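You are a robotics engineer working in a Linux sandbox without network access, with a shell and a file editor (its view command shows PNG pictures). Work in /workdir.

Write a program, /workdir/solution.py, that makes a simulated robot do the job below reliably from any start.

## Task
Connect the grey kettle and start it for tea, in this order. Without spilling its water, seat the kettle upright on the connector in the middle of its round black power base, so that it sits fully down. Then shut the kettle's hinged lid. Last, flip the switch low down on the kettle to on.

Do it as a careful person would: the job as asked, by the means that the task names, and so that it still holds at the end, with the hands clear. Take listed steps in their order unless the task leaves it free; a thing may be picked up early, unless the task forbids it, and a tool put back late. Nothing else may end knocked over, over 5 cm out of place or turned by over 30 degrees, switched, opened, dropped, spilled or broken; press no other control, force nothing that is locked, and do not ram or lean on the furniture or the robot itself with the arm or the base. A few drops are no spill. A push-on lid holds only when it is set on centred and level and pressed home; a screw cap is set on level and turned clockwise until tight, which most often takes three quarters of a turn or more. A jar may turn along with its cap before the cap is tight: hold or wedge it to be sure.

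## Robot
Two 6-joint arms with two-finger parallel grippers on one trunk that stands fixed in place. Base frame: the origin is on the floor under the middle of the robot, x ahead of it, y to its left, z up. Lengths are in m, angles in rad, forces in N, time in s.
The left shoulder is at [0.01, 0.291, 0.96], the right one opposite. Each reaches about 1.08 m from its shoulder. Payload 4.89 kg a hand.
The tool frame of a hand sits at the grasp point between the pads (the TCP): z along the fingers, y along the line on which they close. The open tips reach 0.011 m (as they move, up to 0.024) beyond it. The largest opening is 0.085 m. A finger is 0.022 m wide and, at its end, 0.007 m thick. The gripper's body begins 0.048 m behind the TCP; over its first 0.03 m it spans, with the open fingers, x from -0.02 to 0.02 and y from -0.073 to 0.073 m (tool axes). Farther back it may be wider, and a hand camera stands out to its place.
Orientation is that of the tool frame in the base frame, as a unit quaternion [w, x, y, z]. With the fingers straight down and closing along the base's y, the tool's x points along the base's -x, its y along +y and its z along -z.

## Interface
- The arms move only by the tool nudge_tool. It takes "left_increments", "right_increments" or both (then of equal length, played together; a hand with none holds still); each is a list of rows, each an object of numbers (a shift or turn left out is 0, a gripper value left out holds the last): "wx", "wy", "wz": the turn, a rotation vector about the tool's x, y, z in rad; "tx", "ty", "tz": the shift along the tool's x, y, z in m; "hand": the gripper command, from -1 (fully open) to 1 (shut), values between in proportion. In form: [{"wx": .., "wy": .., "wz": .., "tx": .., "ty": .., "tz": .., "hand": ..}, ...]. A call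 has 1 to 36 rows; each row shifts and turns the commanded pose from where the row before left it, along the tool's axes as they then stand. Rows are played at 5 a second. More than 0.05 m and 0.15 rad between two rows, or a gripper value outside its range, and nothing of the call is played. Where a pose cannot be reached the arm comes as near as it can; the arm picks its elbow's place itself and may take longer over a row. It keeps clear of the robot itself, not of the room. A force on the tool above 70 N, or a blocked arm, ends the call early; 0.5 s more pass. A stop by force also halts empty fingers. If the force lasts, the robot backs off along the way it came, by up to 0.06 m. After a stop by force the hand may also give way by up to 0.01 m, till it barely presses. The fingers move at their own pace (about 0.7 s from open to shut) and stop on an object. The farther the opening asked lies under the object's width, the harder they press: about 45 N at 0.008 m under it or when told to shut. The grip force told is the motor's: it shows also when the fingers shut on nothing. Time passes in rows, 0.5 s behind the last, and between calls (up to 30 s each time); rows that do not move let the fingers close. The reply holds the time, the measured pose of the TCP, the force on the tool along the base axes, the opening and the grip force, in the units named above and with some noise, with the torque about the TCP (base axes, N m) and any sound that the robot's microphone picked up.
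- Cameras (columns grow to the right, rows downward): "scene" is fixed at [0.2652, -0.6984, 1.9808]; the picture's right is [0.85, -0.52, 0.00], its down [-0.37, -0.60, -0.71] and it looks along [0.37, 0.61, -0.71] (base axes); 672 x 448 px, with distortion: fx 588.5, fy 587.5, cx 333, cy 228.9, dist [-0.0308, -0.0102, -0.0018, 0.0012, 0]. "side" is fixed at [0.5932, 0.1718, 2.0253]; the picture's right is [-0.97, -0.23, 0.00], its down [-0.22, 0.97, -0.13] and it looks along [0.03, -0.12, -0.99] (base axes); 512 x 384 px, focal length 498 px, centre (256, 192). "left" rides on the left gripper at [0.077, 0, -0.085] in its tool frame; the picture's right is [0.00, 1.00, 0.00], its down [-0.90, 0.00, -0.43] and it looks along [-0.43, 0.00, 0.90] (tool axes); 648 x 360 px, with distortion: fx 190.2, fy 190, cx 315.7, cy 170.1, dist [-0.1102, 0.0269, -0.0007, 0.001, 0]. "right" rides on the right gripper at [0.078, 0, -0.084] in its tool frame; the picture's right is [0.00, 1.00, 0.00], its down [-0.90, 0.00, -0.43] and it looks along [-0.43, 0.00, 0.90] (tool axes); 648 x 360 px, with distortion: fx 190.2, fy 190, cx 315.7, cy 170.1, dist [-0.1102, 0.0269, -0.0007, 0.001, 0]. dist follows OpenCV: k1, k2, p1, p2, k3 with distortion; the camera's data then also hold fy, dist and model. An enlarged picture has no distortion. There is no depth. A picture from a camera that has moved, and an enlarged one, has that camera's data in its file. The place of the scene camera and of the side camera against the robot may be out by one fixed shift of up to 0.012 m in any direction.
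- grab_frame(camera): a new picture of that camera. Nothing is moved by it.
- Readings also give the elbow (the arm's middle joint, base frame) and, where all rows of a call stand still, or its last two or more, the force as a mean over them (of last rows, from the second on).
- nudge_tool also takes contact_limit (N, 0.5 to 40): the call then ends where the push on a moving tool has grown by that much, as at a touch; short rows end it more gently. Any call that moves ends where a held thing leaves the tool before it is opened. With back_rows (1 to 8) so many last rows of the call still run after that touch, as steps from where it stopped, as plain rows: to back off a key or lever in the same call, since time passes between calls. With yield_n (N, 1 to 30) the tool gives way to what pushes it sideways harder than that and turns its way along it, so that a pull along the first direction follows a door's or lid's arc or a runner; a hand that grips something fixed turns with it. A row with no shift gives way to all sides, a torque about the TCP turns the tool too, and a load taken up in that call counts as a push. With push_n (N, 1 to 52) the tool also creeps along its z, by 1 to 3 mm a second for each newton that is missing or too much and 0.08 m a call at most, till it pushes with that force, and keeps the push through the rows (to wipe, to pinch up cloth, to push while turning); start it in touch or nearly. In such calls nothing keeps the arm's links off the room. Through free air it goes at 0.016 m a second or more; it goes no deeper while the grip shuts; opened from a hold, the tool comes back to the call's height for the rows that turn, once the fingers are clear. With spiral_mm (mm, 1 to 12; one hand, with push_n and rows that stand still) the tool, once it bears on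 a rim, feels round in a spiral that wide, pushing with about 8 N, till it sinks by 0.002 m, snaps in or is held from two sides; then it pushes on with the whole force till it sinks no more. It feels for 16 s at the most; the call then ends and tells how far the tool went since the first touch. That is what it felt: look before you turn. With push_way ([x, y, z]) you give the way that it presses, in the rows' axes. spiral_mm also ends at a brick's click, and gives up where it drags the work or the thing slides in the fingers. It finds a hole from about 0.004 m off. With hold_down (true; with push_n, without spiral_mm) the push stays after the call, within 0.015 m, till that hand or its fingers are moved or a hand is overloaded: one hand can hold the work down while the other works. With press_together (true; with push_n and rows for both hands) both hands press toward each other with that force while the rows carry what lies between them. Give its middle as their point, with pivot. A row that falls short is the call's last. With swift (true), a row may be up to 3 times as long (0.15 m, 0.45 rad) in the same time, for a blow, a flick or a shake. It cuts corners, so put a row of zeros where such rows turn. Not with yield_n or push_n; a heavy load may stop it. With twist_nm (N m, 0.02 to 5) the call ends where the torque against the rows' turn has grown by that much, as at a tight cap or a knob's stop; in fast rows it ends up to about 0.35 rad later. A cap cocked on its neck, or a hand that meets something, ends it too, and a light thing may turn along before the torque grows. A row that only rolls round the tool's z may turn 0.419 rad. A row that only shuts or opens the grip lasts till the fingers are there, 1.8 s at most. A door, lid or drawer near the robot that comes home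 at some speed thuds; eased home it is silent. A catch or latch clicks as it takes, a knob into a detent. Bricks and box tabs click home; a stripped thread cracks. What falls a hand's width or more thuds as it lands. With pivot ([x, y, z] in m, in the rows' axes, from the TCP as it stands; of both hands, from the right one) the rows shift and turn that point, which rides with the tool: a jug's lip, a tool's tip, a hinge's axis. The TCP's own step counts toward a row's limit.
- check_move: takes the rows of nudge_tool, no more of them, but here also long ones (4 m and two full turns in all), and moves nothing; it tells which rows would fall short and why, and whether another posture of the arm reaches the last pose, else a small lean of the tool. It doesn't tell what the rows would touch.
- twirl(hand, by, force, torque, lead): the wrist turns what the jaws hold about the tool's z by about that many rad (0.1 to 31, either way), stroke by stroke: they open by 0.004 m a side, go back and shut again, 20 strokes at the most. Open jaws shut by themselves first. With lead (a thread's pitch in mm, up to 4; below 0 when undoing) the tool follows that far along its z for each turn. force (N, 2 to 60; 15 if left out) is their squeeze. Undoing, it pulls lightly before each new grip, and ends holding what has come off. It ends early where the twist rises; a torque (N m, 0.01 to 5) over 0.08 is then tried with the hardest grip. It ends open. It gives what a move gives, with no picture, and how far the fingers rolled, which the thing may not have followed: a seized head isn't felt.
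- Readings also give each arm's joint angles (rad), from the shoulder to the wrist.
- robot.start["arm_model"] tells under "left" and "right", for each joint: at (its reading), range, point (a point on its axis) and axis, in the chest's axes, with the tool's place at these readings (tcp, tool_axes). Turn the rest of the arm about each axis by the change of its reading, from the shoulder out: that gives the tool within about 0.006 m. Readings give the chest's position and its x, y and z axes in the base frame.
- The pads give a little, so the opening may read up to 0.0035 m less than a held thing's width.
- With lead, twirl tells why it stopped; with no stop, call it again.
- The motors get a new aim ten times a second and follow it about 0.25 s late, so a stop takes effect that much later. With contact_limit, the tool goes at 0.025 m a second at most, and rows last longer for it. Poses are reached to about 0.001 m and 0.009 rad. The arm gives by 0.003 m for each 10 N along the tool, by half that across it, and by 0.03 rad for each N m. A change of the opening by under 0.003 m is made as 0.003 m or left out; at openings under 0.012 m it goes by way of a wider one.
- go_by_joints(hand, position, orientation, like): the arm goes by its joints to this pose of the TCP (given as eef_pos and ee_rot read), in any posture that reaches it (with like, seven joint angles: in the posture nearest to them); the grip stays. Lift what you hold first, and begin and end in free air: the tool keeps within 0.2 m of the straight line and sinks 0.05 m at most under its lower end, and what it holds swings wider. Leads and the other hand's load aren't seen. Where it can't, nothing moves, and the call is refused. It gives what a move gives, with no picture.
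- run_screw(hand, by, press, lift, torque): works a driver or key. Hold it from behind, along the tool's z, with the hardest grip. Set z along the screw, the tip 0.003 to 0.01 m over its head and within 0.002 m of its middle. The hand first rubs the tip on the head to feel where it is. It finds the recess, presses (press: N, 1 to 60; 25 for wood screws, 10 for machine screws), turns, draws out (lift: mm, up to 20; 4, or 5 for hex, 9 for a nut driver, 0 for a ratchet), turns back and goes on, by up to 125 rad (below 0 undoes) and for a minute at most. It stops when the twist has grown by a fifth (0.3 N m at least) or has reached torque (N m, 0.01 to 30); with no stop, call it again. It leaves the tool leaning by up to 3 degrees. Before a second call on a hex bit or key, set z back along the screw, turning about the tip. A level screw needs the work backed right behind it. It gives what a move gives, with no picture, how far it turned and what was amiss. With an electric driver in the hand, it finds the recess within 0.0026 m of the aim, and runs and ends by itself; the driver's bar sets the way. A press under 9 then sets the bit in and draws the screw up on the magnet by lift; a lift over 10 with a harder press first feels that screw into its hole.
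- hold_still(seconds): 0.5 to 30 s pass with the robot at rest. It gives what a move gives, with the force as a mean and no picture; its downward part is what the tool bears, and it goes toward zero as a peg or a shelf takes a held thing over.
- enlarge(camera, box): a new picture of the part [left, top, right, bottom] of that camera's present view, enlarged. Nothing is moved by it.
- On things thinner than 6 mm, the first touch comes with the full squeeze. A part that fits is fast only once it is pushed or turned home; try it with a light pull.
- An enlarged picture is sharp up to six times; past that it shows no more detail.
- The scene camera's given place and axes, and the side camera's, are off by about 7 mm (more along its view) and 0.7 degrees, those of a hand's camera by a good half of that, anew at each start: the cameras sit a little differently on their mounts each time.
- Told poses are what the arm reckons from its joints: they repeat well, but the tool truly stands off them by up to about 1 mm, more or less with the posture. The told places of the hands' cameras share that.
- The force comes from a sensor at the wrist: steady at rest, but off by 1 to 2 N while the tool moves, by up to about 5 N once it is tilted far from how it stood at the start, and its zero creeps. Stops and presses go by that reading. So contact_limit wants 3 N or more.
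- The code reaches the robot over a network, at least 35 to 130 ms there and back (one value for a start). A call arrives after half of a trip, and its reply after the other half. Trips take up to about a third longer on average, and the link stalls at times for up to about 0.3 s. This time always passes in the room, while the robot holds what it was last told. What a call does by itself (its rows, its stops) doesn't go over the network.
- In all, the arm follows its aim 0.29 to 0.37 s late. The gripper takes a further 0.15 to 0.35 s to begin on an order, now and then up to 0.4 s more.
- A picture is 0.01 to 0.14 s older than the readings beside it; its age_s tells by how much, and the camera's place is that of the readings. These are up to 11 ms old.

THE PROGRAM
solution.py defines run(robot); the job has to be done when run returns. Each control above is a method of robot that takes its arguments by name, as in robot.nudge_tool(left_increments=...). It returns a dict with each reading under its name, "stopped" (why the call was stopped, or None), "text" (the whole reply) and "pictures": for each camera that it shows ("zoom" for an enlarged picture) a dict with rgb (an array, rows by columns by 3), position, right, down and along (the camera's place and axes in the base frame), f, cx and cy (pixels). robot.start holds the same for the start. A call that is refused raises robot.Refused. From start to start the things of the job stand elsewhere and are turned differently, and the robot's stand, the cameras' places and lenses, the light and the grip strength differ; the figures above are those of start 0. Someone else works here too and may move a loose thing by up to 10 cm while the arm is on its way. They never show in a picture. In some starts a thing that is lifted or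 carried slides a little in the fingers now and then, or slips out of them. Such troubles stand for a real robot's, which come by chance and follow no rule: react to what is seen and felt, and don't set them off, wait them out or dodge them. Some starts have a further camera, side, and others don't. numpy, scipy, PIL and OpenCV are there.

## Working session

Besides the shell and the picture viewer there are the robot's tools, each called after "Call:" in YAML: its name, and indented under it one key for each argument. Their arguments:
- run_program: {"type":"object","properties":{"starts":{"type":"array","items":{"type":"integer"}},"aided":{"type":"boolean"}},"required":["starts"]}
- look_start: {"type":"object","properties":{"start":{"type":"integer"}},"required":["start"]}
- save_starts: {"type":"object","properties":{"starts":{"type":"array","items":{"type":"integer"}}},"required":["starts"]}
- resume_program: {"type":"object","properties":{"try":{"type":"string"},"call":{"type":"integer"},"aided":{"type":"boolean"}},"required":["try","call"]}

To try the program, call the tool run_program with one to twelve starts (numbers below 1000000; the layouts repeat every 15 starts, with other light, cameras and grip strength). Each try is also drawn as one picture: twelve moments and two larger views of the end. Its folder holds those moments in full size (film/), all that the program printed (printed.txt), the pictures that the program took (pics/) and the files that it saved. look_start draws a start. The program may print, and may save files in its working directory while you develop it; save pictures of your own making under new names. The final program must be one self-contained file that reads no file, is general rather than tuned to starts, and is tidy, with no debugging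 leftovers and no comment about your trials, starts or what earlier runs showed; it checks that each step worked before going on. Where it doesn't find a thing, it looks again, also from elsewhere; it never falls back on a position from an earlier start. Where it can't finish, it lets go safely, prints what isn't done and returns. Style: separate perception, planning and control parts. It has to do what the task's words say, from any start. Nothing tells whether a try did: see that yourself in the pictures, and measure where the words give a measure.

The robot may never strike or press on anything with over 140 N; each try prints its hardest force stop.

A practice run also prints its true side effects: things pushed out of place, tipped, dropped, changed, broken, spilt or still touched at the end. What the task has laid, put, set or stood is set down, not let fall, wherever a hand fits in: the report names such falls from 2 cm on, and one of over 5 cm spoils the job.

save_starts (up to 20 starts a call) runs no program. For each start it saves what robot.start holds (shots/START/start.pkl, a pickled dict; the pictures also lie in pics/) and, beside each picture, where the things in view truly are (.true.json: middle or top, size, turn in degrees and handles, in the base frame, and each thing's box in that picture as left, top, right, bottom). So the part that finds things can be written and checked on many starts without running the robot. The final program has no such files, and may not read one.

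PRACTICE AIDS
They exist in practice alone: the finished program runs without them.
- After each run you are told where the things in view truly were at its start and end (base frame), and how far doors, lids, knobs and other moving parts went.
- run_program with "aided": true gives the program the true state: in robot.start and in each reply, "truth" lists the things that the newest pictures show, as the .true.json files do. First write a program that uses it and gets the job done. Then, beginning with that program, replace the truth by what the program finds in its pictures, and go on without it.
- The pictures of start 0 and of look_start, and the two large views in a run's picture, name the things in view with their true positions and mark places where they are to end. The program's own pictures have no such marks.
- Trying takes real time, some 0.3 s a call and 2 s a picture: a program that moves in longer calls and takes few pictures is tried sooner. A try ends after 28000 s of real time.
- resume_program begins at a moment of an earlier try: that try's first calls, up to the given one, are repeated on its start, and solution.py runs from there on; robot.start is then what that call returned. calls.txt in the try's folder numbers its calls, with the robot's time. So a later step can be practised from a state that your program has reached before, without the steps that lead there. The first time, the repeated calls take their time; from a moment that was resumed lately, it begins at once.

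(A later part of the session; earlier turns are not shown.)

```bash
cd /workdir/src && cat b_see.py
```

```text
# ------------------------------------------------------------------------------------------------
# Perception
# ------------------------------------------------------------------------------------------------

BLACK, GREY, UNKNOWN, HIDDEN = range(4)
GOOD_FIT = 0.55

Room = namedtuple("Room", "front wall")  # x of the worktop's front edge, y of the wall on the left
Lane = namedtuple("Lane", "left right")  # y of the appliances on either side of the base


class View:
    """An enlarged picture from a hand's camera, with the tool's pose and opening at that time."""

    def __init__(self, picture, tool, opening, mount):
        self.rgb = np.asarray(picture["rgb"], np.float32)
        self.grey = self.rgb.mean(axis=2)
        self.soft = cv2.GaussianBlur(np.log(self.grey + 8), (0, 0), 1.5)
        self.sharp = cv2.GaussianBlur(np.sqrt(self.grey + 4), (0, 0), 0.8)
        self.told_origin = np.array(picture["position"], float)
        self.told_axes = np.array([picture[name] for name in ("right", "down", "along")], float)
        self.f, self.centre = picture["f"], np.array([picture["cx"], picture["cy"]])
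        self.tool = tool
        self.correct(mount)
        self.fingers = self.finger_mask(opening)

    def correct(self, mount):
        """Allow for the camera's mounting error: a shift and a turn in the tool's axes."""
        self.origin = self.told_origin + self.tool[1] @ mount[:3]
        self.axes = self.told_axes @ rotation(self.tool[1] @ mount[3:]).T

    def depth(self, points):
        return np.maximum((points - self.origin) @ self.axes[2], 0.01)

    def project(self, points):
        return self.centre + self.f * ((points - self.origin) @ self.axes[:2].T) / self.depth(points)[..., None]

    def on_worktop(self, pixels):
        rays = (pixels - self.centre) / self.f @ self.axes[:2] + self.axes[2]
        return self.origin + rays * ((WORKTOP - self.origin[2]) / rays[:, 2:])

    def finger_mask(self, opening):
        mask = np.zeros(self.grey.shape, np.uint8)
        boxes = [((-0.03, 0.021), (-0.2, 0.2), (-0.07, -0.02))]
        for side in (-1, 1):
            across = side * (opening / 2 + np.array([-0.002, 0.012]))
            boxes.append(((-0.013, 0.013), across, (-0.03, 0.026 - 0.12 * opening)))
        for box in boxes:
            corners = self.tool[0] + np.array(list(itertools.product(*box))) @ self.tool[1].T
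            cv2.fillConvexPoly(mask, cv2.convexHull(self.project(corners).astype(np.int32)), 1)
        return mask > 0

    def from_above(self, xs, ys, height):
        """The brightness on a level grid (rows go with y), NaN where the view doesn't show it."""
        points = np.stack(np.broadcast_arrays(xs[None, :], ys[:, None], height), axis=-1)
        return sample(np.where(self.fingers, np.nan, self.grey), self.project(points), outside=np.nan)

    def dark_limit(self):
        return 0.35 * np.percentile(self.grey, 92)


def sample(image, pixels, outside=None, order=1):
    border = {"mode": "nearest"} if outside is None else {"cval": outside}
    return map_coordinates(image, [pixels[..., 1] - 0.5, pixels[..., 0] - 0.5], order=order, **border)


def peak_offset(before, at, after):
    return np.clip(0.5 * (before - after) / np.minimum(before - 2 * at + after, -1e-6), -1, 1)


def grain_matches(views, reach):
    """Places on the worktop that two views both show: (view, pixels, other view, pixels)."""
    cell, half = 0.002, 20
    xs, ys = np.arange(0.3, 1.2, cell), np.arange(-0.45, 0.65, cell)
    search = int(reach / cell)
    grains, usable = [], []
    for view in views:
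        top = view.from_above(xs, ys, WORKTOP)
        dark = top < view.dark_limit()
        level = np.log(np.where(dark, top, view.dark_limit()) + 10).astype(np.float32)
        grains.append(cv2.GaussianBlur(level, (0, 0), 1.2) - cv2.GaussianBlur(level, (0, 0), 6))
        usable.append(cv2.erode(dark.astype(np.uint8), np.ones((2 * half + 1,) * 2)))
    matches, edge = [], half + search
    for a, b in itertools.combinations(range(len(views)), 2):
        pairs = []
        for i, j in itertools.product(range(edge, len(ys) - edge, 15), range(edge, len(xs) - edge, 15)):
            if not (usable[a][i, j] and usable[b][i, j]):
                continue
            score = cv2.matchTemplate(grains[b][i - edge:i + edge + 1, j - edge:j + edge + 1],
                                      grains[a][i - half:i + half + 1, j - half:j + half + 1], cv2.TM_CCOEFF_NORMED)
            v, u = np.unravel_index(score.argmax(), score.shape)
            if score[v, u] > 0.55 and 0 < min(u, v) and max(u, v) < 2 * search:
                slip = [u - search + peak_offset(*score[v, u - 1:u + 2]),
                        v - search + peak_offset(*score[v - 1:v + 2, u]), 0]
                here = np.array([xs[j], ys[i], WORKTOP])
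                pairs.append((here, here + cell * np.array(slip)))
        if pairs:
            pairs = np.array(pairs)
            matches.append((views[a], views[a].project(pairs[:, 0]), views[b], views[b].project(pairs[:, 1])))
    return matches


def calibrate(views):
    """The mounting error that makes the views agree on the worktop, and how many places agree."""
    mount, spread = np.zeros(6), np.repeat([0.004, 0.007], 3)

    def misses(trial):
        for view in views:
            view.correct(trial)
        gaps = [(a.on_worktop(in_a) - b.on_worktop(in_b))[:, :2].ravel() / 0.001 for a, in_a, b, in_b in matches]
        return np.concatenate(gaps + [trial / spread])

    matches = []
    misses(mount)
    for reach in (0.024, 0.008):
        matches = grain_matches(views, reach)
        mount = least_squares(misses, mount, loss="soft_l1", f_scale=0.7, x_scale=0.005).x
        gaps = misses(mount)[:-6].reshape(-1, 2)
    return mount, int(np.sum(np.linalg.norm(gaps, axis=1) < 1.5))


def measure_room(view):
    """Where the dark worktop ends at the front and on the left, or None."""
    xs, ys = np.arange(0.26, 0.8, 0.004), np.arange(-0.2, 0.9, 0.004)
    dark = view.from_above(xs, ys, WORKTOP) < view.dark_limit()
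    inside = xs[dark[ys < 0.45].mean(axis=0) > 0.5]
    if not len(inside):
        return None
    beside = ys[dark[:, (xs > inside[0] + 0.02) & (xs < inside[0] + 0.2)].mean(axis=1) > 0.6]
    return Room(inside[0], beside[-1]) if len(beside) else None


def measure_lane(view, base):
    """How near the bright appliances come to the base on either side. Narrow glare is left out."""
    xs = base[X] + np.arange(-0.14, 0.04, 0.004)
    gaps = np.arange(0.06, 0.34, 0.002)
    edges = []
    for side, height in ((1, 0.02), (-1, 0.10)):  # the toaster is bright from its foot, the grill at its lid
        bright = view.from_above(xs, base[Y] + side * gaps, WORKTOP + height) > view.dark_limit()
        solid = cv2.morphologyEx(bright.astype(np.uint8), cv2.MORPH_OPEN, np.ones((3, 15), np.uint8),
                                 borderType=cv2.BORDER_CONSTANT, borderValue=0)
        blocked = gaps[solid.any(axis=1) & (gaps >= BASE_RADIUS)]
        edges.append(base[Y] + side * (blocked[0] if len(blocked) else gaps[-1]))
    return Lane(*edges)


def lamp_is_lit(view, kettle):
    """Whether the switch's paddle shows a bright spot in a blue glow."""
    patch = sample_patch(view, paddle_top(kettle) - 0.008 * UP, 0.02)
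    glow = cv2.GaussianBlur(patch[..., 2] - patch[..., 0], (0, 0), 2)
    return bool(patch[..., 2].max() > 120 and glow.max() > 25)


def sample_patch(view, point, half):
    size = 2 * int(half * view.f / view.depth(point)) + 1
    return cv2.getRectSubPix(view.rgb, (size, size), tuple(map(float, view.project(point))))


def ring(radius, height, count=48):
    angles = np.linspace(0, 2 * np.pi, count, endpoint=False)
    return np.c_[radius * np.cos(angles), radius * np.sin(angles), np.full(count, height)]


def tube(line, radius):
    """Convex lengths of a round tube along a line of (x, z) points."""
    line = np.insert(np.array(line), 1, 0.0, axis=1)
    along = np.gradient(line, axis=0)
    across = np.cross(along / np.linalg.norm(along, axis=1)[:, None], [0, 1, 0])
    sections = [point + ring(radius, 0, 16)[:, :2] @ [normal, [0, 1, 0]] for point, normal in zip(line, across)]
    return [np.vstack(pair) for pair in zip(sections, sections[1:])]


class KettleModel:
    """The kettle as convex pieces. A bare one has only those that look the same from all sides."""

    ground, first_edged = UNKNOWN, 1  # the black foot makes no edge on the black worktop

    def __init__(self, bare=False):
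        def wall(degrees, z, inset=0.0):
            return (np.interp(z, (0.028, 0.195), (0.0789, 0.0607)) - inset) * unit(rad(degrees)) + z * UP

        def lip(reach, inset):
            return [(-reach, -0.004, 0.195), (-reach, 0.004, 0.195), wall(155, 0.195, inset), wall(205, 0.195, inset)]

        foot = np.vstack([ring(0.074, 0.001), ring(0.074, 0.016)])
        cone = np.vstack([ring(0.079, 0.016), ring(0.0789, 0.028), ring(0.0607, 0.195)])
        mouth = ring(0.0551, 0.195)
        if bare:
            self.body, self.fittings, self.lid = [(BLACK, foot), (GREY, cone), (BLACK, mouth)], [], []
        else:
            spout = np.array(lip(0.0812, 0.0) + [wall(180, 0.15)])
            self.body = [(BLACK, foot), (GREY, cone), (GREY, spout), (BLACK, mouth), (BLACK, np.array(lip(0.078, 0.003)))]
            handle = tube([(0.0615, 0.178), (0.0916, 0.180), (0.1066, 0.177), (0.1176, 0.168), (0.1231, 0.154),
                           (0.1281, 0.080), (0.1256, 0.065), (0.1166, 0.053), (0.1046, 0.047), (0.077, 0.041)], 0.0112)
            gauge = np.array([wall(degrees, z) for degrees in (-112, -92) for z in (0.044, 0.144)])
            paddle = np.array(list(itertools.product((0.098, 0.125), (-0.012, 0.012), (0.020, 0.026))))
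            self.fittings = handle + [gauge, paddle @ yawed(SWITCH_BEARING).T]
            dome = np.vstack([ring(0.0586, 0.0), ring(0.035, 0.0074), ring(0.01, 0.0104, 8), ring(0.053, -0.0066)])
            dome[:, 0] = np.maximum(dome[:, 0] - 0.060, -0.100)
            self.lid = [dome, KNOB + np.vstack([ring(0.013, -0.006, 16), ring(0.0104, 0.0, 16)])]
        self.tones = [tone for tone, _ in self.body] + [BLACK] * (len(self.fittings) + len(self.lid))

    def pieces(self, state):
        foot, axes = pose_of(state)
        swing = rotation([0, state[LID], 0])
        own = [piece for _, piece in self.body] + self.fittings + [HINGE + piece @ swing.T for piece in self.lid]
        return [foot + piece @ axes.T for piece in own]

    def back_to_front(self, pieces, view):
        distance = [apart(piece.mean(axis=0), view.origin) for piece in pieces]
        fittings = range(len(self.body), len(self.body) + len(self.fittings))
        behind = [i for i in fittings if distance[i] > distance[1]]
        return behind + [i for i in range(len(pieces)) if i not in behind]


class BaseModel:
    """The base's rim, which is a little lighter than what lies round it."""

    tones, ground, first_edged = [GREY], BLACK, 0

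    def pieces(self, state):
        return [state[:3] + ring(BASE_RADIUS, BASE_HEIGHT, 96)]

    def back_to_front(self, pieces, view):
        return [0]


KETTLE, BARE_KETTLE, BASE = KettleModel(), KettleModel(bare=True), BaseModel()


class Outline:
    """The edges that a model shows in a view, as points that are tied to the model's vertices.

    A point's sign tells whether the inside is the lighter side (1), the darker (-1) or either (0)."""

    def __init__(self, model, state, view, spacing):
        pieces = model.pieces(state)
        starts = np.cumsum([0] + [len(piece) for piece in pieces])
        vertices = np.vstack(pieces)
        pixels = view.project(vertices)
        step = spacing * view.f / view.depth(vertices).mean()
        background, hidden = len(pieces), len(pieces) + 1
        owner = np.full(view.grey.shape, background, np.uint8)
        found = []
        for i in model.back_to_front(pieces, view):
            corners = pixels[starts[i]:starts[i + 1]].astype(np.float32)
            a = starts[i] + cv2.convexHull(corners, returnPoints=False)[:, 0]
            b = np.roll(a, -1)
            cv2.fillConvexPoly(owner, np.round((pixels[a] - 0.5) * 16).astype(np.int32), i, shift=4)
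            length = np.r_[0, np.cumsum(np.linalg.norm(pixels[b] - pixels[a], axis=1))]
            place = np.interp(np.arange(step / 2, length[-1] - 1e-6, step), length, np.arange(len(length)))
            side = place.astype(int)
            found.append(np.c_[a[side], b[side], np.full(len(side), i), place - side])
        owner[view.fingers] = hidden
        found = np.vstack(found)
        (a, b, piece), share = found[:, :3].T.astype(int), found[:, 3:]
        along = pixels[b] - pixels[a]
        normals = along[:, ::-1] * [1, -1] / np.linalg.norm(along, axis=1)[:, None]
        inner, outer = (sample(owner, pixels[a] + share * along + s * normals, hidden, 0) for s in (-1.5, 1.5))
        tones = np.array(model.tones + [model.ground, HIDDEN])
        keep = (inner == piece) & (piece >= model.first_edged) & (tones[outer] != tones[piece]) & (outer != hidden)
        self.sign = np.where(tones[outer] == UNKNOWN, 0, tones[piece] - tones[outer])[keep]
        self.a, self.b, self.share, self.normals = a[keep], b[keep], share[keep], normals[keep]
        self.view = view
        self.points = self.placed(vertices)
        self.scale = view.f / view.depth(self.points)

    def placed(self, vertices):
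        return vertices[self.a] * (1 - self.share) + vertices[self.b] * self.share

    def evidence(self, shifts, reach):
        """For each shift of the model, the summed contrast across its edges, 1 a point at most."""
        pixels = self.view.project(self.points + shifts[:, None])
        across = self.normals * np.maximum(reach * self.scale, 1.5)[:, None]
        drop = np.tanh((sample(self.view.soft, pixels - across) - sample(self.view.soft, pixels + across)) / 0.35)
        return np.where(self.sign == 0, np.abs(drop) - 0.25, self.sign * drop).sum(axis=1)

    def nearest_edges(self, reach):
        """For each point, the best edge within reach across the outline: its pixel and its weight."""
        count = int(np.ceil(2 * max(2.0, reach * np.median(self.scale))))
        steps = np.arange(-count - 2, count + 3) / 2
        pixels = self.view.project(self.points)
        profile = sample(self.view.sharp, pixels[:, None] + steps[:, None] * self.normals[:, None])
        drop = profile[:, :-2] - profile[:, 2:]
        drop = np.where(self.sign[:, None] == 0, np.abs(drop), self.sign[:, None] * drop)
        before, at, after, steps = drop[:, :-2], drop[:, 1:-1], drop[:, 2:], steps[2:-2]
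        peaks = np.where((at > before) & (at >= after), at, 0)
        best = np.arange(len(pixels)), np.argmax(peaks * np.exp(-(2 * steps / count) ** 2), axis=1)
        offset = steps[best[1]] + peak_offset(before[best], at[best], after[best]) / 2
        return pixels + offset[:, None] * self.normals, np.clip((peaks[best] - 0.08) / 0.3, 0, 1)


def fit(model, state, free, views, reaches=(0.010, 0.006, 0.004, 0.0025)):
    """Move the free parts of a state till the model's outline lies on the pictures' edges.

    Returns the state and the share of the outline that lies on an edge."""
    state, free = np.array(state, float), list(free)

    def misses(values):
        state[free] = values
        vertices = np.vstack(model.pieces(state))
        return np.concatenate([((o.view.project(o.placed(vertices)) - pixels) * o.normals).sum(axis=1) / o.scale
                               for o, (pixels, _) in zip(outlines, edges)])

    for reach in reaches:
        outlines = [o for o in (Outline(model, state, view, 0.003) for view in views) if len(o.points) > 40]
        if not outlines:
            return state, 0.0
        edges = [o.nearest_edges(reach) for o in outlines]
        weight, start = np.concatenate([w for _, w in edges]), state[free]
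        best = least_squares(lambda values: np.r_[weight * misses(values), 0.003 * (values - start)] / 0.001,
                             start, loss="cauchy", f_scale=250 * reach, x_scale=0.01, max_nfev=10).x
        left_over = misses(best)
    return state, float(np.mean((np.abs(left_over) < 0.0015) & (weight > 0.1)))


def best_shift(model, state, views, half, step):
    """The score and the state of the level shift, within a square, that suits the views best."""
    line = np.arange(-half, half + 1e-6, step)
    shifts = np.array([(x, y, 0.0) for x in line for y in line])
    outlines = [Outline(model, state, view, 0.008) for view in views]
    score = sum(o.evidence(shifts, 0.6 * step) for o in outlines) / (sum(len(o.points) for o in outlines) + 30)
    return score.max(), np.r_[state[:3] + shifts[score.argmax()], state[3:]]


def best_fit(model, guesses, free, views):
    """Fit the best few of the scored guesses and return the best result."""
    leading = sorted(guesses, key=lambda guess: -guess[0])[:3]
    return max((fit(model, state, free, views) for _, state in leading), key=lambda result: result[1])


def scan(model, views, xs, ys):
    """Scored guesses at a round model's place on the worktop, one for each tile of the area."""
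    tile = 0.08
    return [best_shift(model, upright(x, y, WORKTOP), views, tile / 2, tile / 10)
            for x in np.arange(*xs, tile) for y in np.arange(*ys, tile)]


def search_base(views):
    return best_fit(BASE, scan(BASE, views, (0.5, 1.2), (-0.1, 0.5)), (X, Y), views)


def search_kettle(views):
    """The kettle anywhere on the worktop, with any yaw, its lid open or down."""
    places = sorted(scan(BARE_KETTLE, views, (0.4, 1.15), (-0.3, 0.5)), key=lambda guess: -guess[0])[:3]
    guesses = [best_shift(KETTLE, upright(*place[:3], yaw, lid), views, 0.012, 0.006)
               for _, place in places for yaw in np.arange(-np.pi, np.pi, rad(12)) for lid in (LID_OPEN, 0.0)]
    return best_fit(KETTLE, guesses, STANDING, views)


def track_kettle(views, expected, free=STANDING):
    """The kettle within a few centimetres and degrees of where it is expected."""
    guesses = []
    for turn, lid in itertools.product(rad(np.arange(-24, 25, 8)), (LID_OPEN, 0.0)):
        state = expected.copy()
        state[YAW] += turn
        state[LID] = lid
        guesses.append(best_shift(KETTLE, state, views, 0.03, 0.005))
    return best_fit(KETTLE, guesses, free, views)


def is_seated(kettle, base):
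    return apart(kettle, base) < 0.0075 and abs(kettle[Z] - SEAT) < 0.0035 and tilt_of(kettle) < rad(1.1)


def lid_is_shut(kettle):
    """An unlatched lid rests about three degrees open."""
    return kettle[LID] < rad(2.6)
```

```bash
cd /workdir/src && cat c_plan.py d_ctl.py
```

```text
# ------------------------------------------------------------------------------------------------
# Planning
# ------------------------------------------------------------------------------------------------

UPPER_ARM, FOREARM = 0.425, 0.392
WRIST_BEHIND_TCP, WRIST_LINK, WRIST_ASIDE = 0.242, 0.100, 0.134
ARM_REACH, ROLL_RANGE = 0.805, rad(171)
FINGERTIP = np.array([0.011, 0.0, 0.0235])  # the edge of the shut tips that leads when they lean
CARRY_HEIGHT = WORKTOP + BASE_HEIGHT + 0.017
TRAVEL_HEIGHT = WORKTOP + 0.43

# How the fingers sit in the handle: the TCP's place in the kettle's x and z, the roll and the opening.
Hold = namedtuple("Hold", "out height roll opening")
LOOSE = Hold(0.1236, 0.138, rad(70), 0.056)
SNUG = Hold(0.1212, 0.1362, rad(53), 0.050)
SETTLING = np.array([0.0009, -0.0022, -0.0008])  # of the foot, in the kettle's axes, as the fingers take its weight


def leaning(position, heading, tilt, roll=0.0):
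    """The tool pose that leans by tilt from straight down, pointing toward heading."""
    axes = yawed(heading) @ rotation([0, -tilt, 0]) @ np.diag([-1.0, 1.0, -1.0]) @ yawed(roll)
    return np.array(position, float), axes


def touching(point, heading, tilt):
    """The tool pose that has its shut fingertips at the point."""
    return compose(leaning(point, heading, tilt), (-FINGERTIP, np.eye(3)))


def hooking(kettle, hold, back=0.0, swing=0.0):
    """The tool pose with one finger through the handle from the side, or drawn back from there."""
    x = np.array([np.cos(hold.roll), 0.0, np.sin(hold.roll)])
    z = np.array([0.0, 1.0, 0.0])
    axes = rotation([-rad(6), 0, 0]) @ np.c_[x, np.cross(z, x), z]
    position = np.array([hold.out, 0.0, hold.height]) + (0.004 - back) * axes[:, 2]
    return compose(pose_of(kettle), (position, yawed(swing) @ axes))


def way_in(kettle):
    """From high up to where the fingers point at the handle and the camera sees it."""
    position, axes = hooking(kettle, LOOSE, back=0.11)
    return [(np.r_[position[:2], TRAVEL_HEIGHT], axes), (position, axes)]


def way_out(kettle):
    """From the loose hold out of the handle and back toward the robot, with the wrist swung in."""
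    clear = hooking(kettle, LOOSE, back=0.046, swing=rad(12))
    beside = shifted(clear, [-0.08, -0.025, 0.04])
    above = np.array([min(beside[0][X], 0.7), beside[0][Y], TRAVEL_HEIGHT])
    return [clear, beside, (above, clear[1])]


def pickup_yaw(y):
    """The kettle's yaw at which the hooking wrist stays between the robot's shoulder and its mast."""
    yaws = rad(np.arange(-155, -99))
    wrist = y + SNUG.out * np.sin(yaws) - (WRIST_BEHIND_TCP + 0.1) * np.cos(yaws)
    return yaws[np.argmin(np.abs(wrist - 0.135))]


def seating_yaw(base, lane):
    """The kettle's yaw on the base that leaves most room to the handle and to the wrist."""
    yaws = rad(np.arange(-152, -123))
    handle_room = base[Y] + 0.128 * np.sin(yaws) - 0.012 - lane.right
    wrist_room = lane.left - (base[Y] + SNUG.out * np.sin(yaws) - WRIST_BEHIND_TCP * np.cos(yaws) + 0.065)
    return yaws[np.argmax(np.minimum(np.maximum(handle_room, 0.01), wrist_room) + 0.1 * handle_room)]


def parking_place(kettle, room):
    """The nearest state in which the kettle can be turned freely and then hooked."""
    x = np.clip(kettle[X], max(room.front + 0.10, 0.485), max(room.front + 0.15, 0.485))
    y = np.clip(kettle[Y], -0.06, room.wall - 0.42)
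    return upright(x, y, WORKTOP, pickup_yaw(y), kettle[LID])


def carry_route(start, goal, room):
    """The kettle's states from over its start, along the free front strip and up the lane."""
    x = min(start[X], room.front + 0.145)
    route = [upright(x, start[Y], CARRY_HEIGHT, start[YAW]),
             upright(x, goal[Y], CARRY_HEIGHT, pickup_yaw(goal[Y] - 0.085))]
    if goal[X] > x + 0.2:
        route.append(upright(x + 0.15, goal[Y], CARRY_HEIGHT, goal[YAW]))
    return route + [upright(goal[X], goal[Y], CARRY_HEIGHT, goal[YAW])]


def pinching(axis, heading, height=0.0, out=0.0):
    """The tool pose that pinches the handle's top corner from above, pointing toward the axis."""
    position = np.array([axis[X], axis[Y], WORKTOP + 0.172 + height]) - (0.118 + out) * unit(heading)
    return leaning(position, heading, rad(18))


class Reach:
    """Which poses an arm can take without stretching out or meeting the wall."""

    def __init__(self, shoulder, room):
        self.shoulder, self.room = shoulder, room
        self.side = np.sign(shoulder[Y])

    def bearing(self, pose):
        """The direction of the arm's upright plane."""
        wrist = pose[0] - WRIST_BEHIND_TCP * pose[1][:, 2] - self.shoulder
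        aside = WRIST_ASIDE / max(np.hypot(wrist[X], wrist[Y]), WRIST_ASIDE)
        return np.arctan2(wrist[Y], wrist[X]) + self.side * np.arcsin(aside)

    def allows(self, pose, flipped=False):
        forward, normal = unit(self.bearing(pose)), unit(self.bearing(pose) + np.pi / 2)
        link = np.cross(pose[1][:, 2], normal) * (1 if flipped else -1)
        forearm_end = (pose[0] - WRIST_BEHIND_TCP * pose[1][:, 2] + WRIST_LINK * link / np.linalg.norm(link)
                       + self.side * WRIST_ASIDE * normal) - self.shoulder
        span = np.linalg.norm(forearm_end)
        if span > ARM_REACH:
            return False
        rise = (np.arctan2(forearm_end[Z], forearm_end @ forward)
                + np.arccos(min(1.0, (UPPER_ARM ** 2 + span ** 2 - FOREARM ** 2) / (2 * UPPER_ARM * span))))
        elbow = UPPER_ARM * np.cos(rise) * forward
        return self.shoulder[Y] + max(forearm_end[Y], elbow[Y]) < self.room.wall - 0.07

    def can_hook(self, kettle):
        parked = parking_place(kettle, self.room)
        return (apart(kettle, parked) < 0.03 and -rad(18) < wrap(kettle[YAW] - parked[YAW]) < rad(10)
                and all(self.allows(pose, flipped=True) for pose in way_in(kettle)))

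    def least_tilt(self, pose_at, tilt):
        """The least tilt, from the given one up, at which pose_at(tilt) is in reach."""
        tilts = tilt + rad(np.arange(0, 21, 2))
        return next((tilt for tilt in tilts if self.allows(pose_at(tilt))), tilts[-1])

    def facing(self, target, tilt, distance):
        """The tool pose whose camera sees the target from the front, clear of the fingers."""
        def pose_at(tilt):
            return compose(leaning(target, 0.0, tilt), (np.array([-0.03, 0.0, 0.085 - distance]), np.eye(3)))

        return pose_at(self.least_tilt(pose_at, tilt))


# The tool's heading where it comes down beside the lid, where it grips and where it lets go.
Turn = namedtuple("Turn", "descent start end")
HIGH_HOVER, LOW_HOVER, HOVER_OUT = 0.18, 0.06, 0.012


def turn_stroke(kettle, goal, turn):
    """The tool's poses while it turns the kettle and, early in the stroke, slides it to the goal."""
    count = int(max(abs(turn.end - turn.start) / rad(5), apart(kettle, goal) / 0.004)) + 4
    shares = np.linspace(0, 1, count)
    slid = np.minimum(1, shares * max(1, abs(turn.end - turn.start) / rad(60)))
    return [pinching(kettle + s * (goal - kettle), turn.start + share * (turn.end - turn.start))
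            for share, s in zip(shares, slid)]


def orbit(kettle, turn):
    """The tool's poses low round the lid, from where it came down to over the handle."""
    headings = np.linspace(turn.descent, turn.start, int(abs(turn.descent - turn.start) / rad(15)) + 2)
    return [pinching(kettle, heading, LOW_HOVER, HOVER_OUT) for heading in headings]


def plan_turn(kettle, goal, reach):
    """A turn to the goal within the arm's reach and its roll joint's range, or None."""
    end = wrap(goal[YAW] + np.pi)
    nearest = end + wrap(kettle[YAW] + np.pi - end)
    for heading in (nearest, nearest - 2 * np.pi * np.sign(nearest - end)):
        bearing = reach.bearing(pinching(kettle, heading))
        start = np.clip(heading, bearing - ROLL_RANGE, bearing + ROLL_RANGE)
        if abs(start - heading) > rad(10):
            continue
        for descent in start + np.sign(end - start) * rad(np.arange(0, 121, 15)):
            turn = Turn(descent, start, end)
            poses = [pinching(kettle, descent, HIGH_HOVER, HOVER_OUT)] + orbit(kettle, turn) + turn_stroke(kettle, goal, turn)
            if all(reach.allows(pose) for pose in poses):
                return turn
    return None


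# ------------------------------------------------------------------------------------------------
# Control
# ------------------------------------------------------------------------------------------------

ROW_TIME, MAX_ROWS = 0.2, 36
GIVE_PER_NEWTON, GIVE_PER_NEWTON_METRE = 0.00017, 0.028
WIDE_BOX = [170, 5, 462, 240]

# The wrist works pointing down, or flipped so that the tool lies level under the forearm.
# It changes between the two high up, near the robot: (pose, joint angles near that posture).
POINTING = leaning((0.34, 0.10, WORKTOP + 0.48), 0.0, rad(18)), [0.6, -0.3, 0.0, 1.4, 1.4, 1.7, 0.6]
FLIPPED = hooking(upright(0.49, 0.15, WORKTOP + 0.34, rad(-135)), LOOSE), [0.0, -0.4, 0.0, 1.5, -0.4, -0.8, -0.6]


def read_pose(reply, side):
    w, x, y, z = reply[side + "_ee_rot"]
    return np.array(reply[side + "_eef_pos"], float), Rotation.from_quat([x, y, z, w]).as_matrix()


def eased(start, end, speed):
    """Poses from start to end, one for each row, that set off and arrive softly."""
    shift, turn = end[0] - start[0], rotation_vector(start[1].T @ end[1])
    count = int(max(np.linalg.norm(shift) / speed, np.linalg.norm(turn) / min(0.7, 10 * speed)) / ROW_TIME) + 3
    pace = np.minimum(np.minimum(np.arange(1, count + 1), np.arange(count, 0, -1)), 3)
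    return [(start[0] + share * shift, start[1] @ rotation(share * turn)) for share in np.cumsum(pace) / pace.sum()]


class Arm:
    """One arm: its last readings, and the pose that its rows have commanded so far (aim)."""

    def __init__(self, robot, side):
        self.robot, self.side, self.flipped = robot, side, False
        self.clicks = 0
        self.unloaded = None  # round a carry: the empty hand's force and torque, in the tool's axes
        start = robot.start
        first_joint = np.array(start["arm_model"][side]["point"][0])
        self.shoulder = np.array(start["chest position"]) + first_joint @ np.array(start["chest axes"])
        self.read(start)
        self.aim = self.pose

    def read(self, reply):
        self.pose = read_pose(reply, self.side)
        self.wrench = np.array([reply[self.side + "_contact_force"], reply[self.side + "_wrist_torque"]], float)
        self.clicks += "click" in str(reply.get("heard"))
        self.opening = reply[self.side + "_width"]
        self.joints = reply[self.side + "_joint angles"]

    def tare(self):
        self.rest(1.0)
        self.unloaded = self.wrench @ self.pose[1]

    def load(self):
        """The force and the torque that have come onto the hand since it was tared."""
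        return np.zeros((2, 3)) if self.unloaded is None else self.wrench - self.unloaded @ self.pose[1].T

    def weight(self):
        return -self.load()[0, Z]

    def forget_aim(self):
        """A stop makes the pose of that moment the commanded one, and a load sags the arm from there."""
        force, torque = self.load()
        self.aim = self.pose[0] - GIVE_PER_NEWTON * force, rotation(-GIVE_PER_NEWTON_METRE * torque) @ self.pose[1]

    def play(self, aims, opening=None, touch=None):
        """Command the poses, one a row. Returns whether the arm got to the last."""
        options = {} if touch is None else {"contact_limit": touch}
        for first in range(0, len(aims), MAX_ROWS):
            rows = []
            for aim in aims[first:first + MAX_ROWS]:
                shift, turn = compose(inverse(self.aim), aim)
                rows.append(dict(zip(("tx", "ty", "tz", "wx", "wy", "wz"), map(float, np.r_[shift, rotation_vector(turn)]))))
                self.aim = aim
            if opening is not None:
                rows[0]["hand"] = float(1 - 2 * opening / FULL_OPENING)
            reply = self.robot.nudge_tool(**{self.side + "_increments": rows}, **options)
            self.read(reply)
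            if reply["stopped"] or np.linalg.norm(self.aim[0] - self.pose[0]) > 0.015:
                self.forget_aim()
                return False
        return True

    def move(self, *poses, speed=0.2, exact=False, **options):
        """Go through the poses. An exact move makes up for how far the arm now sags under its aim."""
        sag = compose(inverse(self.pose), self.aim)
        aims = [self.aim]
        for pose in poses:
            aims += eased(aims[-1], compose(pose, sag) if exact else pose, speed)
        return self.play(aims[1:], **options)

    def grip(self, opening):
        self.play([self.aim], opening=opening)

    def rest(self, seconds=0.5):
        self.read(self.robot.hold_still(seconds=seconds))

    def swing(self, pose, heading):
        """Go to a downward pose, rolling the way that keeps the last joint within its range."""
        now = np.sign(self.shoulder[Y]) * (self.joints[-1] - self.joints[0])
        shares = np.linspace(0, 1, int(abs(heading - now) / rad(100)) + 2)[1:-1]
        between = [leaning(self.pose[0] + s * (pose[0] - self.pose[0]), now + s * (heading - now), 0.0) for s in shares]
        return self.move(*between, pose)

    def set_wrist(self, flipped):
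        """From high up, change between the wrist's two postures."""
        if flipped == self.flipped:
            return
        self.move((FLIPPED if self.flipped else POINTING)[0])
        (position, axes), like = FLIPPED if flipped else POINTING
        x, y, z, w = map(float, Rotation.from_matrix(axes).as_quat())
        self.read(self.robot.go_by_joints(hand=self.side, position=position.tolist(), orientation=[w, x, y, z], like=like))
        self.aim, self.flipped = self.pose, self.joints[-2] < 0


class Eye:
    """The camera on an arm."""

    def __init__(self, robot, arm):
        self.robot, self.arm, self.mount = robot, arm, np.zeros(6)
        self.lens = robot.start["pictures"][arm.side]
        axes = np.array([self.lens[name] for name in ("right", "down", "along")]).T
        self.in_tool = compose(inverse(arm.pose), (np.array(self.lens["position"]), axes))

    def box_round(self, points):
        origin, axes = compose(self.arm.pose, self.in_tool)
        local = (points - origin) @ axes
        slopes = np.clip(local[:, :2] / np.maximum(local[:, 2:], 0.01), -1.4, 1.4)
        k1, k2 = self.lens["dist"][:2] if "dist" in self.lens else (0.0, 0.0)
        square = (slopes ** 2).sum(axis=1, keepdims=True)
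        pixels = self.lens["f"] * slopes * (1 + k1 * square + k2 * square ** 2) + [self.lens["cx"], self.lens["cy"]]
        limit = [self.lens["rgb"].shape[1], WIDE_BOX[3]]
        low = np.clip(pixels.min(axis=0) - 14, 0, np.subtract(limit, 60))
        high = np.clip(pixels.max(axis=0) + 14, low + 60, limit)
        return [int(value) for value in np.r_[low, high]]

    def look(self, model=None, state=None):
        """A view of all that the fingers leave free, or one enlarged round a thing."""
        self.arm.rest()
        box = WIDE_BOX if model is None else self.box_round(np.vstack(model.pieces(state)))
        picture = self.robot.enlarge(camera=self.arm.side, box=box)["pictures"]["zoom"]
        return View(picture, self.arm.pose, self.arm.opening, self.mount)
```

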